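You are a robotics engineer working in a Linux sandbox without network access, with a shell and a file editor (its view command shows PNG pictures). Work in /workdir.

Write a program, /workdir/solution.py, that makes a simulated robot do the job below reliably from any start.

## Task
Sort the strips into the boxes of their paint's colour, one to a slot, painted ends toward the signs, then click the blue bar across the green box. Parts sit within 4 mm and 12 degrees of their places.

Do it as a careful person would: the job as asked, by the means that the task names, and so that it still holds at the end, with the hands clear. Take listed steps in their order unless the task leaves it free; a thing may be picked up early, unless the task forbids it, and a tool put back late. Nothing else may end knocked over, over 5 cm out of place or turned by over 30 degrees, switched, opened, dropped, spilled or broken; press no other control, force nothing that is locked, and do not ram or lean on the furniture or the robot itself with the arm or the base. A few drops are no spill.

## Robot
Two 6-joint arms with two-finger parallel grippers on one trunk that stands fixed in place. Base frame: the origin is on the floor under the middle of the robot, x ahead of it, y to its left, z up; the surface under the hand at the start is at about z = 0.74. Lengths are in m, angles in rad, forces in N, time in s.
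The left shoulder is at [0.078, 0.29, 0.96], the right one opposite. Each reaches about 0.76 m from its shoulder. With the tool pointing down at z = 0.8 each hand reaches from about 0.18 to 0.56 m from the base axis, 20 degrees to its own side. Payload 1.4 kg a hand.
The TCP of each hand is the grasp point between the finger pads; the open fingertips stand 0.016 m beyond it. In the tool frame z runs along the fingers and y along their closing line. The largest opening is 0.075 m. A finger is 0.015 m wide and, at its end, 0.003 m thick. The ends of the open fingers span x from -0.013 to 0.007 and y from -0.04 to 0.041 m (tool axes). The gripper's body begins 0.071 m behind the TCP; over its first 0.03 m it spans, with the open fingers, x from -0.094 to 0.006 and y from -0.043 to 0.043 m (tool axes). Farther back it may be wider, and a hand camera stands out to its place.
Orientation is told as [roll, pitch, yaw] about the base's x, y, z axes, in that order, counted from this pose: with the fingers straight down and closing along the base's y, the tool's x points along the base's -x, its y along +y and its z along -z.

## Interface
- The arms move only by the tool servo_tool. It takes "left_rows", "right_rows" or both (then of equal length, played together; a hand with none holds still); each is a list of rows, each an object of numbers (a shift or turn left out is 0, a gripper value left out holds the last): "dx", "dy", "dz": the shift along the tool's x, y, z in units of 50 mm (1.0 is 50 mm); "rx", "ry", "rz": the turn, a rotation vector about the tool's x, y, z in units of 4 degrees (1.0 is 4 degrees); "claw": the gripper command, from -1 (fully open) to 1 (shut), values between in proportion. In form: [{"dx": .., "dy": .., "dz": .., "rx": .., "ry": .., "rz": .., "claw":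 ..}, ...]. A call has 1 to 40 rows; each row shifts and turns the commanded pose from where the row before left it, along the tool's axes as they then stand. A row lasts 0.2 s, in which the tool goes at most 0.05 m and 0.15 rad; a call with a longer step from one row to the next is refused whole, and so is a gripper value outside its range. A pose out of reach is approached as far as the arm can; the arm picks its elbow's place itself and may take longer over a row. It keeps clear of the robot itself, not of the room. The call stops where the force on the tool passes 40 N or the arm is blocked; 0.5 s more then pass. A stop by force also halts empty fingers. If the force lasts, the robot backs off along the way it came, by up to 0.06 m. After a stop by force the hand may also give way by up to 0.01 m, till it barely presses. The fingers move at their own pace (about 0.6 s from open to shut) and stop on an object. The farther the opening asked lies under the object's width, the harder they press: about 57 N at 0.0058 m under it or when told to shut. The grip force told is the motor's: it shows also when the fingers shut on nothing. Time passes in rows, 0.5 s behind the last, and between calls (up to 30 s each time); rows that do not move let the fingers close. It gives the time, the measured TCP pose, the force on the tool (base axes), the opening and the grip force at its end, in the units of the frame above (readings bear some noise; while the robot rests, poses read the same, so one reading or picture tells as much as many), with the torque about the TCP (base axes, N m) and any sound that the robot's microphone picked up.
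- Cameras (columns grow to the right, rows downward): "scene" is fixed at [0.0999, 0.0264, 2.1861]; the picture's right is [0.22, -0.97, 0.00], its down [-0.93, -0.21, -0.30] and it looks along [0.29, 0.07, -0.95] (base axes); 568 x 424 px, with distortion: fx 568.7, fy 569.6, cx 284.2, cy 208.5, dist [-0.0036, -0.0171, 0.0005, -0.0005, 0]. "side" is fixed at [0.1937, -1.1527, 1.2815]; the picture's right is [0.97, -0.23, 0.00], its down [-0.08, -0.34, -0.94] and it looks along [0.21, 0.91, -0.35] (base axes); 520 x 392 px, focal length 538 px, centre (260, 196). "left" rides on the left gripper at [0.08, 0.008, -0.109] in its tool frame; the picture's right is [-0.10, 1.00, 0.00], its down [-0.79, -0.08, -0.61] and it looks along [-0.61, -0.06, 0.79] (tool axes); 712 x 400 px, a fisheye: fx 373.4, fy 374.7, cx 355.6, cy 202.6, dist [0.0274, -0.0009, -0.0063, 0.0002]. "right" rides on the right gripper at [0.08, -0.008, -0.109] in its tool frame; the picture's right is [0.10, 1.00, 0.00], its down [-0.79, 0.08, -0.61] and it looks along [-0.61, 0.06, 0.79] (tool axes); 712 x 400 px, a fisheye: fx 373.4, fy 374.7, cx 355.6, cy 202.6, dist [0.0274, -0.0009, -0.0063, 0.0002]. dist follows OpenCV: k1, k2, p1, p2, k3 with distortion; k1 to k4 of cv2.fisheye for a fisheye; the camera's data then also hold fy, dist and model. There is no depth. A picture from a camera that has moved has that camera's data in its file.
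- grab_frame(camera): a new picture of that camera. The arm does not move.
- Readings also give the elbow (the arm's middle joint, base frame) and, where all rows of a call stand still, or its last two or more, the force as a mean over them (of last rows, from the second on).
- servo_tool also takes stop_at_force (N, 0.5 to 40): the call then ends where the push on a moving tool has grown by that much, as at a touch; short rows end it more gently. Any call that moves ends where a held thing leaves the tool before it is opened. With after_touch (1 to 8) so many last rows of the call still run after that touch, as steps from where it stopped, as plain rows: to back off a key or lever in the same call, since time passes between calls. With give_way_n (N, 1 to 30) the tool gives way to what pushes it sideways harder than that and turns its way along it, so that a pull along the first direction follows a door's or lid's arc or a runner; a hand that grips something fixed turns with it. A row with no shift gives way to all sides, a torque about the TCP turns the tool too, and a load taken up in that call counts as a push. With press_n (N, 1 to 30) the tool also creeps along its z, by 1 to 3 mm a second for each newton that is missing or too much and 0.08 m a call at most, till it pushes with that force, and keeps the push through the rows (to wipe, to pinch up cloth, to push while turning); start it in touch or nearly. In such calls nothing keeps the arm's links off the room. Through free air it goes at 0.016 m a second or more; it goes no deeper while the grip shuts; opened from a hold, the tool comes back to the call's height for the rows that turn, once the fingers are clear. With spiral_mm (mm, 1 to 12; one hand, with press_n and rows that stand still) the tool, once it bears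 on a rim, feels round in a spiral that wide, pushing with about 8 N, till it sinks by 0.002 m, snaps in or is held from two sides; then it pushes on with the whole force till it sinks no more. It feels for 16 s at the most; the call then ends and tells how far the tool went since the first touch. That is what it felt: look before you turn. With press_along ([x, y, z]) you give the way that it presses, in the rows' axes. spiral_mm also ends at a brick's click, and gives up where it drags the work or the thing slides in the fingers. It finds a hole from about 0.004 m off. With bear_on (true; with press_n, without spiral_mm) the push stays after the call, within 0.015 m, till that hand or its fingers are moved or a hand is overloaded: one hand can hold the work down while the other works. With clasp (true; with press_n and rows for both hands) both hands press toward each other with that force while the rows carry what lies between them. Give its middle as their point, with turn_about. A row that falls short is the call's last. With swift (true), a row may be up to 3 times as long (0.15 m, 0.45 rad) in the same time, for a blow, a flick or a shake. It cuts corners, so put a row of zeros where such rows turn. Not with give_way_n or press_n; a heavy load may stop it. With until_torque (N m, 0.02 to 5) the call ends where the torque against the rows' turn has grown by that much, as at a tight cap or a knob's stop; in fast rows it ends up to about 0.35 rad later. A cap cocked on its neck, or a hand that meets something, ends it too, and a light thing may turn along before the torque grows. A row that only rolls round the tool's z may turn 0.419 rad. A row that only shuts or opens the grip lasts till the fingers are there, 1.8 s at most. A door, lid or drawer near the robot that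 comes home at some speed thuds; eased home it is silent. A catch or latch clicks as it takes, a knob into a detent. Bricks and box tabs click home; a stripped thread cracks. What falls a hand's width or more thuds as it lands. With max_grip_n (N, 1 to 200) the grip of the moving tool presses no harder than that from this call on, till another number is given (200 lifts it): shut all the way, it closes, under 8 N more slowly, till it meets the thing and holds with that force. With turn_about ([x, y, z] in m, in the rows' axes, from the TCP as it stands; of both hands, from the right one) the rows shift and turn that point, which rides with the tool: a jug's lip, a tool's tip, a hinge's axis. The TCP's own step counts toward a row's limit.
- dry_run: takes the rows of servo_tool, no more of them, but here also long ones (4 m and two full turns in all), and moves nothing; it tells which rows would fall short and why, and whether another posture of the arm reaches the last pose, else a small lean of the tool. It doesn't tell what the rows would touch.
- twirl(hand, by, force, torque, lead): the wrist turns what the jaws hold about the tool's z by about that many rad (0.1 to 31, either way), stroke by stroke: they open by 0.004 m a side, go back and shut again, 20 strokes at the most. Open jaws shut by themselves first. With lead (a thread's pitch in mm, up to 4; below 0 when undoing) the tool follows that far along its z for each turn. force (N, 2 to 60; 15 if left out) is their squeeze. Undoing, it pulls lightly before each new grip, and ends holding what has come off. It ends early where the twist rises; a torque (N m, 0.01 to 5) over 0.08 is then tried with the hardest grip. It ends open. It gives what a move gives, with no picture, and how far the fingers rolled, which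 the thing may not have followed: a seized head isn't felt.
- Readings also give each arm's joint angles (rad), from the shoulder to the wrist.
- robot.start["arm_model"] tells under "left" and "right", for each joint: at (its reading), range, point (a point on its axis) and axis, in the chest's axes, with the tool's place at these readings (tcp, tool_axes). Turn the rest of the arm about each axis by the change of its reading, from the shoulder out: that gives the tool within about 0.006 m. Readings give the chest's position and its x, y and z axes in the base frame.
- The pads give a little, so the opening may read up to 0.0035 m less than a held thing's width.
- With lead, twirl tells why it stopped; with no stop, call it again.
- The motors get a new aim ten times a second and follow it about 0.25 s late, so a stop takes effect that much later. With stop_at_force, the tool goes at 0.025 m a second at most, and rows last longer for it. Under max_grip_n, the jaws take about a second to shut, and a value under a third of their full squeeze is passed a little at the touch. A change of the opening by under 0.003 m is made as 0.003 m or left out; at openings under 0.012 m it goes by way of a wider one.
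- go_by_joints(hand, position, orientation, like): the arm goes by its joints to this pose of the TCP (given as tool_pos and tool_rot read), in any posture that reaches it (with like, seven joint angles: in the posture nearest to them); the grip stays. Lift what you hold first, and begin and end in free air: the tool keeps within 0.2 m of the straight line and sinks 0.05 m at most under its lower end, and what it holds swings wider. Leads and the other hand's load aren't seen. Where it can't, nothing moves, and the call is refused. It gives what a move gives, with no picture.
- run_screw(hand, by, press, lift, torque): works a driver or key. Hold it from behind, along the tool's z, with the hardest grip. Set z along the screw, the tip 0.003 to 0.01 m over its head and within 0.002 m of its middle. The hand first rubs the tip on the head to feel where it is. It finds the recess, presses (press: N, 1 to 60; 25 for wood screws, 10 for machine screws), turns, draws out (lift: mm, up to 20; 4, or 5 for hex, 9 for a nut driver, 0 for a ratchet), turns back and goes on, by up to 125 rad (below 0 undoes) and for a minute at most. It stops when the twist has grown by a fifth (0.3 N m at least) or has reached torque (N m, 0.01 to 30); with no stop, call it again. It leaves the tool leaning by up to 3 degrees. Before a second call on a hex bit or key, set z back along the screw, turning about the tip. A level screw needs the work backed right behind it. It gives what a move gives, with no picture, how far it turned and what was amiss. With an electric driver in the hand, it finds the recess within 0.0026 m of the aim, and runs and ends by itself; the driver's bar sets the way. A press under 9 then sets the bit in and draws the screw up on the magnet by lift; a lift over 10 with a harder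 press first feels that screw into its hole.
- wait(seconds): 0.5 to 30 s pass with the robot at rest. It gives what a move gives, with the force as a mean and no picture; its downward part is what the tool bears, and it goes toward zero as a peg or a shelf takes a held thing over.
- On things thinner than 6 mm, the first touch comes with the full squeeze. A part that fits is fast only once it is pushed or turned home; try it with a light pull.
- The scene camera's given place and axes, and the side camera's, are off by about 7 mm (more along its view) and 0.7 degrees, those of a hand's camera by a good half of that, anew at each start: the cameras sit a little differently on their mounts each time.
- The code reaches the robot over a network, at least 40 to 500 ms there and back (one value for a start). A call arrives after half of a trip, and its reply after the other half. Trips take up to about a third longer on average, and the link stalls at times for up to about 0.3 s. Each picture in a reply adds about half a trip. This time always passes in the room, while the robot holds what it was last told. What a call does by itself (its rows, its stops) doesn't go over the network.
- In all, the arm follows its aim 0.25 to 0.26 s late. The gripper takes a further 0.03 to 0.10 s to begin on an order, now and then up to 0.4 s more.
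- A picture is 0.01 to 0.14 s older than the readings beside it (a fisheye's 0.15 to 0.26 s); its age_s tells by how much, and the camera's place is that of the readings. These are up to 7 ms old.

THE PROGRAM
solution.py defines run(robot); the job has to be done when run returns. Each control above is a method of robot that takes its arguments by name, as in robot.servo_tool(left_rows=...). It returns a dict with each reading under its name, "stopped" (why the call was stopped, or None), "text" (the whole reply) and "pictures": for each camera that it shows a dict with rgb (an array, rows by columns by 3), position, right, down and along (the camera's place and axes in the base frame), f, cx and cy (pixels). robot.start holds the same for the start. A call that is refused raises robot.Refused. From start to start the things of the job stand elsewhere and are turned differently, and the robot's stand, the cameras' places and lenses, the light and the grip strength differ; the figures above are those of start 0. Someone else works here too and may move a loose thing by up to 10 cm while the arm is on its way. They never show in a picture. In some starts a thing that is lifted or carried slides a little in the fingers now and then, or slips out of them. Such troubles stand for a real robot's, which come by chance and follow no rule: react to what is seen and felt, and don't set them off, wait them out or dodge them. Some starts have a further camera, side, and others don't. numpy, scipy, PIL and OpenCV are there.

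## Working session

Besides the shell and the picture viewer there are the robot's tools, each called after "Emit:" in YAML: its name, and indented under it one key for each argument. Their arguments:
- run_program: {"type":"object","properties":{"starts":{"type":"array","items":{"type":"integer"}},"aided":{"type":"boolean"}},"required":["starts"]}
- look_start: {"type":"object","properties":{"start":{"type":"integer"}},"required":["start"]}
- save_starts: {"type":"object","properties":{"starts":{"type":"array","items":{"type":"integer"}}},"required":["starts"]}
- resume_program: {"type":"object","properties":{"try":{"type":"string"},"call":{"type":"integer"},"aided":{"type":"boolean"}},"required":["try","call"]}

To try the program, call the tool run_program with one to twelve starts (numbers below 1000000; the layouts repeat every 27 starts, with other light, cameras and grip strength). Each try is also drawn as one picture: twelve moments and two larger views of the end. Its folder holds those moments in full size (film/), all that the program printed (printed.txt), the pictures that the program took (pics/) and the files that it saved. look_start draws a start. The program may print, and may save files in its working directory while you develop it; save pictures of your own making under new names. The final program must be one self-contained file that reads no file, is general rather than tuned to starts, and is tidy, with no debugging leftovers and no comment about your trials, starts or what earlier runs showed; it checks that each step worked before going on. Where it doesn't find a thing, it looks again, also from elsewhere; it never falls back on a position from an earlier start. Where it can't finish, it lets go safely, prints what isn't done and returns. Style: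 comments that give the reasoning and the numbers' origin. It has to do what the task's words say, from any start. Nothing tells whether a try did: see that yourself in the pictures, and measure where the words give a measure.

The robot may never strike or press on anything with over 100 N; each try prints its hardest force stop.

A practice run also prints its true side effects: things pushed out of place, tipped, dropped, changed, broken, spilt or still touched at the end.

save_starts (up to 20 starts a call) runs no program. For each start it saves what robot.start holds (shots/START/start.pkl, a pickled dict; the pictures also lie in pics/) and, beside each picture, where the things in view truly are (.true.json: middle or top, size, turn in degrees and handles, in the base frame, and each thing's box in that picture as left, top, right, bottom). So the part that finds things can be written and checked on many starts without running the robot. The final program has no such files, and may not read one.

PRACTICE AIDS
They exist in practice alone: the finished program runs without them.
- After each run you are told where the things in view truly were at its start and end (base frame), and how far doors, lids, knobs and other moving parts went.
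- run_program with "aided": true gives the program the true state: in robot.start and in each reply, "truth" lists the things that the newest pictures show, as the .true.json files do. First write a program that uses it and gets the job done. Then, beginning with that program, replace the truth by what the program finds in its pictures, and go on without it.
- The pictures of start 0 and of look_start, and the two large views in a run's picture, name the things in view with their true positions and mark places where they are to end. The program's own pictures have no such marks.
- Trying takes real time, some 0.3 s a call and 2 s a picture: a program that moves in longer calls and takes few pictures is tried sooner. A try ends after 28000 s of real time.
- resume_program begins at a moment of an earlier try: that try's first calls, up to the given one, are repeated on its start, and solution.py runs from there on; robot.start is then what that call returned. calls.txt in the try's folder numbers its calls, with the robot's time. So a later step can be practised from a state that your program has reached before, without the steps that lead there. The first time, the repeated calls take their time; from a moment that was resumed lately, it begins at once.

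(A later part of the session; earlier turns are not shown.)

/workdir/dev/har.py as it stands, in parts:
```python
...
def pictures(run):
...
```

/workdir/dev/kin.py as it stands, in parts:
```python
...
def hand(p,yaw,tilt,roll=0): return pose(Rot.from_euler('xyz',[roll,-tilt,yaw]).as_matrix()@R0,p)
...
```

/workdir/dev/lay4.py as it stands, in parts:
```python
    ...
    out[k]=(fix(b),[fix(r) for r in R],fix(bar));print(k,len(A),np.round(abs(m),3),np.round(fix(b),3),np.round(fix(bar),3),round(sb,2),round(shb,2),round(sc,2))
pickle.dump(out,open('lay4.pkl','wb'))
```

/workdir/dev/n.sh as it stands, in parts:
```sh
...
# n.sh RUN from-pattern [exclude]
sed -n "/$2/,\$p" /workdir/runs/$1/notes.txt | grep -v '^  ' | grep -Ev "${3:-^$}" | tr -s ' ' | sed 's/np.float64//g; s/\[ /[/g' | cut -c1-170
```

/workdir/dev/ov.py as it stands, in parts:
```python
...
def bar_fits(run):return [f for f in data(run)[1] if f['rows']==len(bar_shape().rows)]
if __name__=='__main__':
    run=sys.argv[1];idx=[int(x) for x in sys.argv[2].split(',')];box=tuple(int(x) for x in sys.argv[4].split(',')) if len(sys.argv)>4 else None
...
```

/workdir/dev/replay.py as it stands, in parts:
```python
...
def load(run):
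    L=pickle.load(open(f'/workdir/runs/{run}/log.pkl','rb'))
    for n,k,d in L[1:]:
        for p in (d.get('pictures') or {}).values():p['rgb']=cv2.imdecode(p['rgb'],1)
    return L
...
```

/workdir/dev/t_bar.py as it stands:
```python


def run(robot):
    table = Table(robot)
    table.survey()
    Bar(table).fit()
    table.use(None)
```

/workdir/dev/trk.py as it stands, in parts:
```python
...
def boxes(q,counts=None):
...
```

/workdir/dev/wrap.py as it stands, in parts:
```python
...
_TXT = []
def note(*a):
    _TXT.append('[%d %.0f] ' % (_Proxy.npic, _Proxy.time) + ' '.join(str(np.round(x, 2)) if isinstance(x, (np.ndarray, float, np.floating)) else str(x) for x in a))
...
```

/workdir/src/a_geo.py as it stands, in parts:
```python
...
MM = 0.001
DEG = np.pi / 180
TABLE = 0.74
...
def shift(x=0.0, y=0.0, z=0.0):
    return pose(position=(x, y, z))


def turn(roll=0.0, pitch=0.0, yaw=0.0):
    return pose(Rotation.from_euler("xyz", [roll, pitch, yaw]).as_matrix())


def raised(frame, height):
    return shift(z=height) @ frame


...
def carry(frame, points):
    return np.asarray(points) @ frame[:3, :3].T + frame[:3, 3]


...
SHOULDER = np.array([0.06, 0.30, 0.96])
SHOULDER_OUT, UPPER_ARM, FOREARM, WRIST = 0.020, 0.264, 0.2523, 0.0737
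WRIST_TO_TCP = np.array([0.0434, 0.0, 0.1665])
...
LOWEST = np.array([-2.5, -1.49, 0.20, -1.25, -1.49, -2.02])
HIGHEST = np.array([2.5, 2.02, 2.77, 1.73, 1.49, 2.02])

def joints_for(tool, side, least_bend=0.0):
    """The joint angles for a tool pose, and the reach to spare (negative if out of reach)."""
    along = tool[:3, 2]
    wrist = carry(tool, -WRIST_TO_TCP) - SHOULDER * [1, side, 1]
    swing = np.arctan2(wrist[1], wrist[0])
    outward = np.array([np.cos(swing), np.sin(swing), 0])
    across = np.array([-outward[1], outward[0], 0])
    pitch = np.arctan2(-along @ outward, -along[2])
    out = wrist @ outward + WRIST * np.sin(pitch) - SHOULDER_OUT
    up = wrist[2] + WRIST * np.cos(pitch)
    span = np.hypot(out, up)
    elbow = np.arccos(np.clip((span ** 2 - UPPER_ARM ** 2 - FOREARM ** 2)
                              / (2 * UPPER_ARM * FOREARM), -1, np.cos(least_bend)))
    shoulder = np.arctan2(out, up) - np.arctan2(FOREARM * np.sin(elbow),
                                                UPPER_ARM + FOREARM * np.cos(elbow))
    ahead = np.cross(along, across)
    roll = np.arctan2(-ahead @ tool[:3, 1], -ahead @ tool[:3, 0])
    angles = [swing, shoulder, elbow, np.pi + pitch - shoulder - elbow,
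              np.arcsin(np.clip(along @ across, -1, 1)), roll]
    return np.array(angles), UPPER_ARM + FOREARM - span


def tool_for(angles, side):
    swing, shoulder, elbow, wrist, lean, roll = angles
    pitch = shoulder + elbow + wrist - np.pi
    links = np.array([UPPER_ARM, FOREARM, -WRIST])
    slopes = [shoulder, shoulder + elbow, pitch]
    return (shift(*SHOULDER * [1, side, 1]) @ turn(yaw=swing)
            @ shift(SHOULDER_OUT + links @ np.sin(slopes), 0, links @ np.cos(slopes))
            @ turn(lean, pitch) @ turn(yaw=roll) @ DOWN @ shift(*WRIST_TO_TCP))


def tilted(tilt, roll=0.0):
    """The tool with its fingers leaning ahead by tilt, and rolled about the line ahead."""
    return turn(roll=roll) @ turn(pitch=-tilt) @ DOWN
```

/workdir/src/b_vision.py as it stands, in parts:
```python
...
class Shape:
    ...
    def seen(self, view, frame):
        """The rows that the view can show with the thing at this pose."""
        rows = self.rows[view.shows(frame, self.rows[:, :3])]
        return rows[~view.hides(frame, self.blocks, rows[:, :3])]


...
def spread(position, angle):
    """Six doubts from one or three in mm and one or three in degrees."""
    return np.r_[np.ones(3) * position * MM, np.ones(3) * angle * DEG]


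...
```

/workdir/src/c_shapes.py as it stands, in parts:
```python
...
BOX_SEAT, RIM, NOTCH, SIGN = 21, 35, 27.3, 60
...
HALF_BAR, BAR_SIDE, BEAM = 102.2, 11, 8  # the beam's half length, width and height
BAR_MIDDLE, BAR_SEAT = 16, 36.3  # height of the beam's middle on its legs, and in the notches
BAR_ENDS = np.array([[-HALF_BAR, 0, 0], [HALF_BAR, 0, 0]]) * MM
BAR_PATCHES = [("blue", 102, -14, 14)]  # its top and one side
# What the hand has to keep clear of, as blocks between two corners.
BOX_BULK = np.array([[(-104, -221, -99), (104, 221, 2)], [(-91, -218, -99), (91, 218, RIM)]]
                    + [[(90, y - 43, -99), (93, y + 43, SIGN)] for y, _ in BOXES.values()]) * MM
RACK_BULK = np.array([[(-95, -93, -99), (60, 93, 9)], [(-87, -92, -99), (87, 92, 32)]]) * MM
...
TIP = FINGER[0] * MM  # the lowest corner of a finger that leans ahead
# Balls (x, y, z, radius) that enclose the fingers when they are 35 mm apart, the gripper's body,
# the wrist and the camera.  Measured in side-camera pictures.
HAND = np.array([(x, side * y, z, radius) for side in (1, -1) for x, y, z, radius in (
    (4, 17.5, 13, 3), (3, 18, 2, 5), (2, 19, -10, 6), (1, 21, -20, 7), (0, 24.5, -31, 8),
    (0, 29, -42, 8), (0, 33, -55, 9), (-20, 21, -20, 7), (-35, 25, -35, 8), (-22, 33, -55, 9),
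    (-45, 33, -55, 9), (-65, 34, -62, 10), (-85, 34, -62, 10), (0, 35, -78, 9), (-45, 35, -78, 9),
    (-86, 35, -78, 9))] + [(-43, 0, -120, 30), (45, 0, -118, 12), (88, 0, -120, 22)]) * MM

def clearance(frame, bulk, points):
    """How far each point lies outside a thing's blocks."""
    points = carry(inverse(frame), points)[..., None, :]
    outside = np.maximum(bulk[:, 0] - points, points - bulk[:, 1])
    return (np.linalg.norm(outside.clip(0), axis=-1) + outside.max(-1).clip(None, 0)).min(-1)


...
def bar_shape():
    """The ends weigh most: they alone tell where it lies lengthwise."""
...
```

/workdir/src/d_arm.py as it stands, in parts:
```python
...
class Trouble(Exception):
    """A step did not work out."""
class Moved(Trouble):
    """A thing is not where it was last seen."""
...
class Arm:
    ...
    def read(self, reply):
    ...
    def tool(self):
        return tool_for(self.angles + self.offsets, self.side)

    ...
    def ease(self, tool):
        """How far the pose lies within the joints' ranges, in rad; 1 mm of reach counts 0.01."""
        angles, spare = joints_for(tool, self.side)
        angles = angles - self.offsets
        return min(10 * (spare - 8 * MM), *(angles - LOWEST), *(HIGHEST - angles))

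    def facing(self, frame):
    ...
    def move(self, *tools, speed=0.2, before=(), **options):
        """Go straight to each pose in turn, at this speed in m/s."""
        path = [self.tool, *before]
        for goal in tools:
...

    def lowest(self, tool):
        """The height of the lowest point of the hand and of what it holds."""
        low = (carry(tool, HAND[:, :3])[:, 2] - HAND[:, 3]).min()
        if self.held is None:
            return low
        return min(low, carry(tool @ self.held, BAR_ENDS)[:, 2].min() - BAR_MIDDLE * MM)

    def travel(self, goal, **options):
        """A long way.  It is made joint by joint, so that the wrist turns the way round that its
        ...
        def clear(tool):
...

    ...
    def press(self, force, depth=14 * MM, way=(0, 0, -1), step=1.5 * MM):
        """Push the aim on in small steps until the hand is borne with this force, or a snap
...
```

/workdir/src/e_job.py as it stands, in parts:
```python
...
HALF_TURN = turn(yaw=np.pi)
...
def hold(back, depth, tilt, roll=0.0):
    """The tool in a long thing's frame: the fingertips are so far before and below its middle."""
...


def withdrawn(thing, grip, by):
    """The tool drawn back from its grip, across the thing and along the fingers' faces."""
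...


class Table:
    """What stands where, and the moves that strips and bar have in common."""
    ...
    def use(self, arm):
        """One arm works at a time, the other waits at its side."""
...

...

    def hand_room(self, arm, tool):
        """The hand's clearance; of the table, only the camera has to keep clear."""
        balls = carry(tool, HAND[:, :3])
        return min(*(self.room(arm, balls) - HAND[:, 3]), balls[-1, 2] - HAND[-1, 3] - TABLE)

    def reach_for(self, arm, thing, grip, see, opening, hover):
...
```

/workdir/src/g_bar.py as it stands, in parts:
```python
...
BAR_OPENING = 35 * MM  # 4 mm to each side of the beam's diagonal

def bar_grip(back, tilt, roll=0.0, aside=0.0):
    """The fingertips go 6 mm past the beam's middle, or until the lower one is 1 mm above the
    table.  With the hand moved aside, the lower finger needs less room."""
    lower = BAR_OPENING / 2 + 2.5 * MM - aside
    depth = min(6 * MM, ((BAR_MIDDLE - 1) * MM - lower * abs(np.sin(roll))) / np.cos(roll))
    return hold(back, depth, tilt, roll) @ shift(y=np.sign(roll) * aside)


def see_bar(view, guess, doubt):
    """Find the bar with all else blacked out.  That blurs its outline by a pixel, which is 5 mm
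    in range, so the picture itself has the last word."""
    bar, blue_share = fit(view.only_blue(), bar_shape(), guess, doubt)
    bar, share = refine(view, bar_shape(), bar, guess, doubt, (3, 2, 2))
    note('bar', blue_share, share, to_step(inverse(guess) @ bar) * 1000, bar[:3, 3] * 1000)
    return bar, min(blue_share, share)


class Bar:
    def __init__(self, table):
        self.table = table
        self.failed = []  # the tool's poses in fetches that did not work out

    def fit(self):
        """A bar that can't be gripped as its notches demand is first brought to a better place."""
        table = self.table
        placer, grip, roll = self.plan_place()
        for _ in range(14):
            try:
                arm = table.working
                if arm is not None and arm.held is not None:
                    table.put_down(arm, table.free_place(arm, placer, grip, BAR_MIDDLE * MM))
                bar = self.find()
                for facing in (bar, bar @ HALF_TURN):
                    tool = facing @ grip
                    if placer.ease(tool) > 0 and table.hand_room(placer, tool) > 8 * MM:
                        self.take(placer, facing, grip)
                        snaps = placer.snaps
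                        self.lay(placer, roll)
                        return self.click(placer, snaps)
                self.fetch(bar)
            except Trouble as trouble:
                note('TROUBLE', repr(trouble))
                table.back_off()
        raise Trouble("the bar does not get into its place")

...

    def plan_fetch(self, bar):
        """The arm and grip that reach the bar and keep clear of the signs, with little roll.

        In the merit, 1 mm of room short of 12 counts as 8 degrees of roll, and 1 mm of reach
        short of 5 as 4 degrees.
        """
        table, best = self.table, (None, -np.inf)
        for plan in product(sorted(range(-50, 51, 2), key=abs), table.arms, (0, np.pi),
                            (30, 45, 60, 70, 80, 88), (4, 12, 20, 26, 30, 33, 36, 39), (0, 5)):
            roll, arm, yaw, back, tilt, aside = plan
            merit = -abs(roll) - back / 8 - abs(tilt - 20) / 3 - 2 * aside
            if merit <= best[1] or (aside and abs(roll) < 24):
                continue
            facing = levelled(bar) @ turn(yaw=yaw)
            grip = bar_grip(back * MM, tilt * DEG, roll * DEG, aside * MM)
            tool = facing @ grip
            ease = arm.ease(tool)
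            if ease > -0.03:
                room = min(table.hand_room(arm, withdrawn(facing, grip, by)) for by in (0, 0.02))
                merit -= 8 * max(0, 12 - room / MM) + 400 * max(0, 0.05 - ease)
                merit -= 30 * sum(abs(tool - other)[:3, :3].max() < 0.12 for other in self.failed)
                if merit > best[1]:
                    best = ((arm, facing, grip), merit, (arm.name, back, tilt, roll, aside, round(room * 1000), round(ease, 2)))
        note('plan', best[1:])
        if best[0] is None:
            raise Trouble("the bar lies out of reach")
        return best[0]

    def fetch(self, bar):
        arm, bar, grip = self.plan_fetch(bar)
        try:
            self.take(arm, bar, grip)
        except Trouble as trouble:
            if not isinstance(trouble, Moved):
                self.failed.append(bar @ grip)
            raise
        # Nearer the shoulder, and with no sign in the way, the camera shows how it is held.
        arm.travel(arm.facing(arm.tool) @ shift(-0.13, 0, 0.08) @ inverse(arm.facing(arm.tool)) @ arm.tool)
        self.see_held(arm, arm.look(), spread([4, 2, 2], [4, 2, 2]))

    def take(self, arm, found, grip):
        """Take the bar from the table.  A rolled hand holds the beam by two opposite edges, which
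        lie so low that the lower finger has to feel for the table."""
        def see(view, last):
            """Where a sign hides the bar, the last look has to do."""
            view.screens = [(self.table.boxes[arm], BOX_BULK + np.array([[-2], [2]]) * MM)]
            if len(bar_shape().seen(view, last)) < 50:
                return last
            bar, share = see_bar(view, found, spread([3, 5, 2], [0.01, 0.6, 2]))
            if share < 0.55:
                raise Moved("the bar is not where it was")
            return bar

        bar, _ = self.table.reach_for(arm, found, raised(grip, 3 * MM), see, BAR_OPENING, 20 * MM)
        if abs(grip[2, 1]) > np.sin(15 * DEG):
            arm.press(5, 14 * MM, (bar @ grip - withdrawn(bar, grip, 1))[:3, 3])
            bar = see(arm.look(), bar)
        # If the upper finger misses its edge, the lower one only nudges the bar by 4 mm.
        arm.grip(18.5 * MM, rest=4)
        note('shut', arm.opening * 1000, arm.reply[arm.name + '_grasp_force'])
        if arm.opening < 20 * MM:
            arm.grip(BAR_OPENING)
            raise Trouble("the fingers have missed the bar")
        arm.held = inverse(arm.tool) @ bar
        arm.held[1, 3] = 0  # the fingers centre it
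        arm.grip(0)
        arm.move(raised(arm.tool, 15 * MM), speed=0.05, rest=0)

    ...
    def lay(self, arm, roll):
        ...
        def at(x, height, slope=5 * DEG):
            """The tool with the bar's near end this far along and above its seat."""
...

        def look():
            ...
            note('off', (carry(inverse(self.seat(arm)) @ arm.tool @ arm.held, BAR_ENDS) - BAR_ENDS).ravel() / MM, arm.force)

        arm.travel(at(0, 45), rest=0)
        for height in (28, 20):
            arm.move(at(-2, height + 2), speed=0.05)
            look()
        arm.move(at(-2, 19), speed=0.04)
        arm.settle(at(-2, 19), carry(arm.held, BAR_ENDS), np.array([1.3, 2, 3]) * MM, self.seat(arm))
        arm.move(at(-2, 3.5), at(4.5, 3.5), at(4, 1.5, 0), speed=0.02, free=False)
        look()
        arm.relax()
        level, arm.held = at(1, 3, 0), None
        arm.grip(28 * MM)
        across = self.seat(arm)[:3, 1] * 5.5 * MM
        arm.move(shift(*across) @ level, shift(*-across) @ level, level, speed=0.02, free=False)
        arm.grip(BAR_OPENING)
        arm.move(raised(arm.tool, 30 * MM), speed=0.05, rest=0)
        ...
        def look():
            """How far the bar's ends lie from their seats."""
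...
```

```bash
cd /workdir; python - <<'E'
def sub(path, old, new):
    s=open(path).read(); assert s.count(old)==1,(path,old,s.count(old)); open(path,'w').write(s.replace(old,new))
s=open('src/a_geo.py').read()
a=s.index('def joints_for'); b=s.index('def tool_for')
s=s[:a]+'''def joints_for(tool, side, least_bend=0.0):
    """The joint angles for a tool pose, or a stack of poses, and the reach to spare."""
    x, y, z = np.moveaxis(tool[..., :3, :], -2, 0)
    wrist = [axis @ [*-WRIST_TO_TCP, 1] - at for axis, at in zip((x, y, z), SHOULDER * [1, side, 1])]
    swing = np.arctan2(wrist[1], wrist[0])
    # The parts of the tool's three axes that point outward, across and up.
    x, y, upward = (np.moveaxis(part, -1, 0) for part in (x, y, z))
    outward, across = x * np.cos(swing) + y * np.sin(swing), y * np.cos(swing) - x * np.sin(swing)
    pitch = np.arctan2(-outward[2], -upward[2])
    out = np.hypot(wrist[0], wrist[1]) + WRIST * np.sin(pitch) - SHOULDER_OUT
    up = wrist[2] + WRIST * np.cos(pitch)
    span = np.hypot(out, up)
    elbow = np.arccos(np.clip((span ** 2 - UPPER_ARM ** 2 - FOREARM ** 2)
                              / (2 * UPPER_ARM * FOREARM), -1, np.cos(least_bend)))
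    shoulder = np.arctan2(out, up) - np.arctan2(FOREARM * np.sin(elbow),
                                                UPPER_ARM + FOREARM * np.cos(elbow))
    behind = upward[2] * outward - outward[2] * upward
    angles = [swing, shoulder, elbow, np.pi + pitch - shoulder - elbow,
              np.arcsin(np.clip(across[2], -1, 1)), np.arctan2(behind[1], behind[0])]
    return np.stack(angles, -1), UPPER_ARM + FOREARM - span


'''+s[b:]
open('src/a_geo.py','w').write(s)
sub('src/d_arm.py','''        return min(10 * (spare - 8 * MM), *(angles - LOWEST), *(HIGHEST - angles))
''','''        return np.minimum(10 * (spare - 8 * MM), np.minimum(angles - LOWEST, HIGHEST - angles).min(-1))
''')
sub('src/d_arm.py','''        low = (carry(tool, HAND[:, :3])[:, 2] - HAND[:, 3]).min()
''','''        centres, radii = hand_balls(tool)
        low = (centres[:, 2] - radii).min()
''')
s=open('src/c_shapes.py').read()
a=s.index('# Balls (x'); b=s.index('def clearance')
s=s[:a]+'''# Balls (x, y, z, radius) that enclose that finger, and the gripper's rail, the wrist and the
# camera.  Measured in side-camera pictures.
FINGER_BALLS = np.array([(4, 0, 13, 3), (3, 0.5, 2, 5), (2, 1.5, -10, 6), (1, 3.5, -20, 7),
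                         (0, 7, -31, 8), (0, 12, -42, 8), (0, 16, -55, 9), (-20, 3.5, -20, 7),
                         (-18, 9, -36, 8), (-35, 9, -35, 8), (-22, 16, -55, 9), (-45, 16, -55, 9),
                         (-65, 17, -62, 10), (-85, 17, -62, 10)]) * MM
BODY_BALLS = np.array([(x, y, -78, 9) for x in (0, -22, -44, -65, -86) for y in (-35, 35)]
                      + [(-43, 0, -120, 30), (45, 0, -118, 12), (88, 0, -120, 22)]) * MM


def hand_balls(tool, opening=35 * MM):
    """The centres and radii of the hand's balls, for a tool pose or a stack of them."""
    finger = FINGER_BALLS + [0, opening / 2, 0, 0]
    balls = np.r_[finger, finger * [1, -1, 1, 1], BODY_BALLS]
    return balls[:, :3] @ np.swapaxes(tool[..., :3, :3], -1, -2) + tool[..., None, :3, 3], balls[:, 3]


'''+s[b:]
s=s.replace('''# What the hand has to keep clear of, as blocks between two corners.
''','''# What the hand has to keep clear of, as blocks between two corners.  The signs count as thick, or
# they would slip through between the balls that stand for the hand.
''').replace("[(90, y - 43, -99), (93, y + 43, SIGN)]","[(70, y - 43, -99), (93, y + 43, SIGN)]")
open('src/c_shapes.py','w').write(s)
sub('src/e_job.py','''    def hand_room(self, arm, tool):
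        """The hand's clearance; of the table, only the camera has to keep clear."""
        balls = carry(tool, HAND[:, :3])
        return min(*(self.room(arm, balls) - HAND[:, 3]), balls[-1, 2] - HAND[-1, 3] - TABLE)
''','''    def hand_room(self, arm, tool, opening=35 * MM):
        """The hand's clearance; only the fingers may come near the table."""
        centres, radii = hand_balls(tool, opening)
        over_table = (centres[..., 2] - radii - TABLE)[..., -len(BODY_BALLS):]
        return np.minimum((self.room(arm, centres) - radii).min(-1), over_table.min(-1))
''')

s=open('src/g_bar.py').read()
a=s.index('def bar_grip'); b=s.index('def see_bar')
s=s[:a]+'''def bar_grip(back, tilt, roll=0.0):
    """The fingertips go 6 mm past the beam's middle, or until the lower one is 1 mm above the
    table."""
    lower = BAR_OPENING / 2 + 2.5 * MM
    depth = min(6 * MM, ((BAR_MIDDLE - 1) * MM - lower * abs(np.sin(roll))) / np.cos(roll))
    return hold(back, depth, tilt, roll)


def trailed(bar, way, steps):
    """The bar's poses as its -x end is drawn along in such steps; the other end trails."""
    near, far = carry(bar, BAR_ENDS)
    for _ in range(steps):
        near = near + way
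        along = (far - near) / np.linalg.norm(far - near)
        far = near + 2 * HALF_BAR * MM * along
        yield shift(*(near + far) / 2) @ turn(yaw=np.arctan2(along[1], along[0]))


'''+s[b:]
s=s.replace('''        self.failed = []  # the tool's poses in fetches that did not work out
''','''        self.failed = []  # the tool's poses in fetches that did not work out
        back, tilt, roll = np.array(list(product((30, 45, 60, 70, 80, 88), (4, 12, 20, 26, 30, 33, 36, 39),
                                                 range(-42, 43, 3)))).T
        self.grips = np.array(list(map(bar_grip, back * MM, tilt * DEG, roll * DEG)))
        self.hovers = np.array([withdrawn(np.eye(4), grip, 20 * MM) for grip in self.grips])
        self.costs = abs(roll) + back / 8 + abs(tilt - 20) / 3
        self.dbg = np.c_[back, tilt, roll]
''')
a=s.index('    def plan_fetch'); b=s.index('        try:\n            self.take(arm, bar, grip)')
s=s[:a]+'''    def best_grip(self, arm, bar):
        """The cost of the best grip from the bar's -x end, and that grip.

        The cost counts degrees of roll; 1 mm of room short of 14 adds 8, 1 mm of reach short of 5
        adds 4.  Under 60 is good, over 110 the hand would rub on a sign.
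        """
        ease = arm.ease(bar @ self.grips)
        near = np.flatnonzero(ease > -0.03)
        if not len(near):
            return np.inf, None
        tools = bar @ self.grips[near]
        room = self.table.hand_room(arm, np.stack([tools, bar @ self.hovers[near]])).min(0)
        costs = self.costs[near] + 8 * (14 - room / MM).clip(0) + 400 * (0.05 - ease[near]).clip(0)
        for failed in self.failed:
            costs += 30 * (abs(tools - failed).max((1, 2)) < 0.12)
        self.why = (arm.name, self.dbg[near[costs.argmin()]], round(room[costs.argmin()] * 1000), round(ease[near[costs.argmin()]], 2))
        return costs.min(), self.grips[near[costs.argmin()]]

    def best_drag(self, arm, bar):
        """The cost of the best way to draw the bar along by its -x end, and the tool's path.

        A shut fingertip on its top reaches 50 mm farther than a grip and needs less room.  Drawn
        more than 25 degrees off its length, the bar might tip over.
        """
        table, best = self.table, (np.inf, None)
        touch = arm.facing(bar @ shift((14 - HALF_BAR) * MM, 0, BEAM * MM))
        tools = np.array([touch @ turn(yaw=aside * DEG) @ tilted(lean * DEG) @ turn(yaw=spin * DEG) @ shift(*-TIP)
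                          for aside, lean, spin in product((-30, -15, 0, 15, 30), range(8, 62, 3), range(-90, 91, 30))])
        tools = tools[arm.ease(tools) > -0.03]
        for veer in np.arange(-24, 25, 12) * DEG if len(tools) else ():
            way = (bar @ turn(yaw=veer))[:3, 0] * -20 * MM
            paths = np.array([shift(*step * way) @ tools for step in range(13)])
            ease, room = arm.ease(paths), table.hand_room(arm, paths, 0)
            risks = np.maximum.accumulate(np.where((ease > -0.03) & (room > 4 * MM), 4 * (16 - room / MM).clip(0) + 200 * (0.1 - ease).clip(0), np.inf))
            for step, end in enumerate(trailed(bar, way, 12), 1):
                if table.room(arm, carry(end, np.linspace(*BAR_ENDS, 9))).min() < 18 * MM:
                    break
                if step % 2 == 0 and risks[step].min() < np.inf:
                    # Where no grip is in sight yet, it helps to come nearer to the shoulder.
                    far = np.linalg.norm(carry(end, BAR_ENDS[0]) - SHOULDER * [1, arm.side, 1])
                    cost = min(self.best_grip(arm, end)[0], far / MM - 500) + risks[step].min() + step
                    if cost < best[0]:
                        best = (cost, paths[:step + 1, risks[step].argmin()])
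                        self.why_drag = (arm.name, round(veer / DEG), step * 20, round(risks[step].min()), round(room[:step + 1, risks[step].argmin()].min() * 1000), self.why, np.round(best[1][0][:3, 2], 2))
        return best

    def bring_nearer(self, bar):
        """Take the bar up if there is a good grip, else drag it toward a place that has one."""
        ways = list(product(self.table.arms, (bar, bar @ HALF_TURN)))
        cost, grip, arm, facing = min(((*self.best_grip(*way), *way) for way in ways), key=lambda plan: plan[0])
        self.best_grip(arm, facing)
        note('plan', cost, self.why if grip is not None else None)
        if cost > 60:
            drag_cost, path, *way = min(((*self.best_drag(*way), *way) for way in ways), key=lambda plan: plan[0])
            self.best_drag(*way)
            note('drag plan', drag_cost, self.why_drag if path is not None else None)
            if drag_cost < cost - 10:
                return self.drag(*way, path)
        if cost > 130:
            raise Trouble("the bar lies out of reach")
        self.fetch(arm, facing, grip)

    def see_lying(self, arm, view, found, last):
        """Where a sign hides the bar, the last look has to do."""
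        view.screens = [(self.table.boxes[arm], BOX_BULK + np.array([[-2], [2]]) * MM)]
        if len(bar_shape().seen(view, last)) < 50:
            return last
        bar, share = see_bar(view, found, spread([3, 5, 2], [0.01, 0.6, 2]))
        if share < 0.55:
            raise Moved("the bar is not where it was")
        return bar

    def drag(self, arm, found, path):
        self.table.use(arm)
        arm.travel(raised(path[0], 25 * MM), opening=0)
        bar = found
        for height in (14, 6, 3):
            bar = self.see_lying(arm, arm.look(), found, bar)
            arm.move(raised(shift(*(bar - found)[:3, 3]) @ path[0], height * MM), speed=0.04)
        if not arm.press(5):
            raise Trouble("the bar is not felt")
        off = arm.tool[:3, 3] - path[0][:3, 3] - [0, 0, 3 * MM]
        note('drag off', off * 1000)
        for goal in path[1:]:
            arm.move(shift(*off) @ goal, speed=0.04, free=False, rest=1)
            note('dragging', (arm.tool - goal)[:3, 3] * 1000, arm.force)
        arm.look()
        arm.move(raised(arm.tool, 15 * MM), speed=0.04, rest=0)

    def fetch(self, arm, bar, grip):
'''+s[b:]
a=s.index('        def see(view, last):'); b=s.index('        bar, _ = self.table.reach_for')
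s=s[:a]+'''        def see(view, last):
            return self.see_lying(arm, view, found, last)

'''+s[b:]
s=s.replace('self.fetch(bar)','self.bring_nearer(bar)').replace('at(-2, 3.5), at(4.5, 3.5), at(4, 1.5, 0)','at(-2, 1), at(4.5, 1), at(4, 0, 0)')
open('src/g_bar.py','w').write(s)
E
./build.sh dev/t_bar.py; cat > dev/t14.py <<'E'
from har import *
import time
out=pickle.load(open('lay4.pkl','rb'))
class R:start=pickle.load(open('../shots/0/start.pkl','rb'))
T=lambda p,z:shift(p[0],p[1],TABLE+z)@turn(yaw=p[2])
def setup(k):
    b,rk,bar=out[k]
    t=Table(R);b=np.array([round((b[0]+.005-.01)/.05)*.05+.01,b[1],0]);t.boxes={a:T(b,.0055) for a in t.arms};t.rack={a:T(r,0) for a,r in zip(t.arms,rk)}
    return t,T(bar,.016)
if __name__=='__main__':
  B=Bar(None);B.drag=B.fetch=lambda *a:None
  for k,mv in [(k,(0,0)) for k in out]+[(19,(.03,-.057)),(23,(.05,-.08))]:
    B.table,bar=setup(k);S._TXT.clear();t0=time.time()
    try:B.bring_nearer(shift(*mv)@bar)
    except Trouble as e:print(e)
    print(k,[x.split('] ',1)[1].replace('np.float64','').replace('array','').replace('  ',' ') for x in S._TXT],round(time.time()-t0,1))
E
cd dev; python t14.py 2>&1 | cut -c1-220; python - <<'E'
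import sys;sys.path+=['/workdir','/workdir/old']
import numpy as np,solution as A,sol014 as B
r=np.random.default_rng(0);T=np.array([B.tool_for(r.uniform(B.LOWEST,B.HIGHEST),1) for _ in range(200)])
print(max(abs(A.joints_for(T,1)[0][i]-B.joints_for(t,1)[0]).max() for i,t in enumerate(T)),abs(A.joints_for(T[0],-1,.3)[0]-B.joints_for(T[0],-1,.3)[0]).max())
E
```

```text
0 ["plan 14.96 ('left', ([45, 30, -6]), 14, (0.1))"] 0.1
1 ["plan 101.21 ('left', ([ 70, 26, -42]), 8, (0.04))", "drag plan 205.33 ('left', 24, 40, 42, 6, ('left', ([ 30, 26, -42]), 1, (0.02)), ([ 0.66, 0.2 , -0.72]))"] 1.6
2 ["plan 36.75 ('left', ([30, 20, 33]), 60, (0.1))"] 0.0
3 ["plan 30.75 ('left', ([30, 20, 27]), 35, (0.09))"] 0.1
4 ["plan 105.33 ('left', ([80, 33, 12]), 5, (0.04))", "drag plan 27.62 ('left', -12, 80, 0, 17, ('left', ([45, 20, 18]), 15, (0.13)), ([ 0.4 , -0.27, -0.87]))"] 4.7
5 ["plan 42.75 ('left', ([30, 20, 39]), 53, (0.08))"] 0.0
6 ["plan 23.33 ('left', ([88, 30, -9]), 15, (0.07))"] 0.1
7 ["plan 15.33 ('left', ([80, 36, 0]), 18, (0.08))"] 0.0
8 ["plan 20.75 ('left', ([ 70, 20, -12]), 17, (0.06))"] 0.1
9 ["plan 24.75 ('left', ([ 30, 20, -21]), 22, (0.13))"] 0.1
the bar lies out of reach
10 ["plan 212.44 ('right', ([ 60, 20, -36]), -7, (0.05))", 'drag plan inf None'] 1.3
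11 ["plan 3.75 ('left', ([30, 20, 0]), 38, (0.37))"] 0.2
12 ["plan 5.75 ('left', ([30, 26, 0]), 30, (0.17))"] 0.2
13 ["plan 19.33 ('left', ([80, 39, 3]), 26, (0.05))"] 0.1
14 ["plan 42.07 ('left', ([88, 39, 6]), 12, (0.04))"] 0.0
15 ["plan 42.19 ('left', ([ 45, 12, -33]), 22, (0.05))"] 0.0
16 ["plan 32.0 ('left', ([ 88, 20, -21]), 18, (0.08))"] 0.1
17 ["plan 18.75 ('left', ([30, 20, 15]), 66, (0.07))"] 0.1
18 ["plan 62.37 ('left', ([ 88, 30, -36]), 12, (0.05))", 'drag plan inf None'] 1.7
19 ["plan 180.2 ('left', ([30, 12, 33]), -3, (0.05))", "drag plan 35.8 ('left', 0, 120, 12, 13, ('left', ([45, 30, 9]), 17, (0.08)), ([ 0.45, -0.48, -0.75]))"] 4.7
20 ["plan 32.83 ('left', ([60, 33, 21]), 34, (0.05))"] 0.1
21 ["plan 40.31 ('left', ([ 88, 39, -21]), 27, (0.05))"] 0.0
22 ["plan 31.83 ('left', ([ 60, 30, -21]), 15, (0.06))"] 0.1
23 ["plan 49.5 ('left', ([60, 20, 42]), 19, (0.14))"] 0.0
24 ["plan 9.96 ('left', ([45, 33, 0]), 17, (0.07))"] 0.1
25 ["plan 39.08 ('left', ([ 70, 30, -27]), 14, (0.08))"] 0.0
26 ["plan 29.75 ('left', ([ 70, 20, -21]), 18, (0.08))"] 0.1
19 ["plan 67.69 ('right', ([ 88, 36, -36]), 13, (0.03))", "drag plan 39.75 ('right', -12, 120, 0, 16, ('right', ([ 30, 20, -30]), 15, (0.07)), ([ 0.62, 0.38, -0.68]))"] 3.2
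the bar lies out of reach
23 ['plan inf None', 'drag plan inf None'] 0.2
6.161737786669619e-15 0.0
```

```bash
cd /workdir; ls; wc -l src/*.py; cat build.sh; cat dev/t_run.py; cat dev/t_bar.py
```

```text
build.sh
dev
old
pics
runs
shots
solution.py
src
start0
tools.py
v
  126 src/a_geo.py
  292 src/b_vision.py
  189 src/c_shapes.py
  192 src/d_arm.py
  257 src/e_job.py
  210 src/f_strips.py
  301 src/g_bar.py
 1567 total
#!/bin/bash
# build.sh [extra files]: the source parts plus the logging wrapper
cd /workdir; cat src/[a-z]_*.py "$@" dev/wrap.py > solution.py; python -c "import solution"


def run(robot):
    table = Table(robot)
    table.survey()
    Strips(table).sort()
    Bar(table).fit()
    table.use(None)


def run(robot):
    table = Table(robot)
    table.survey()
    Bar(table).fit()
    table.use(None)
```

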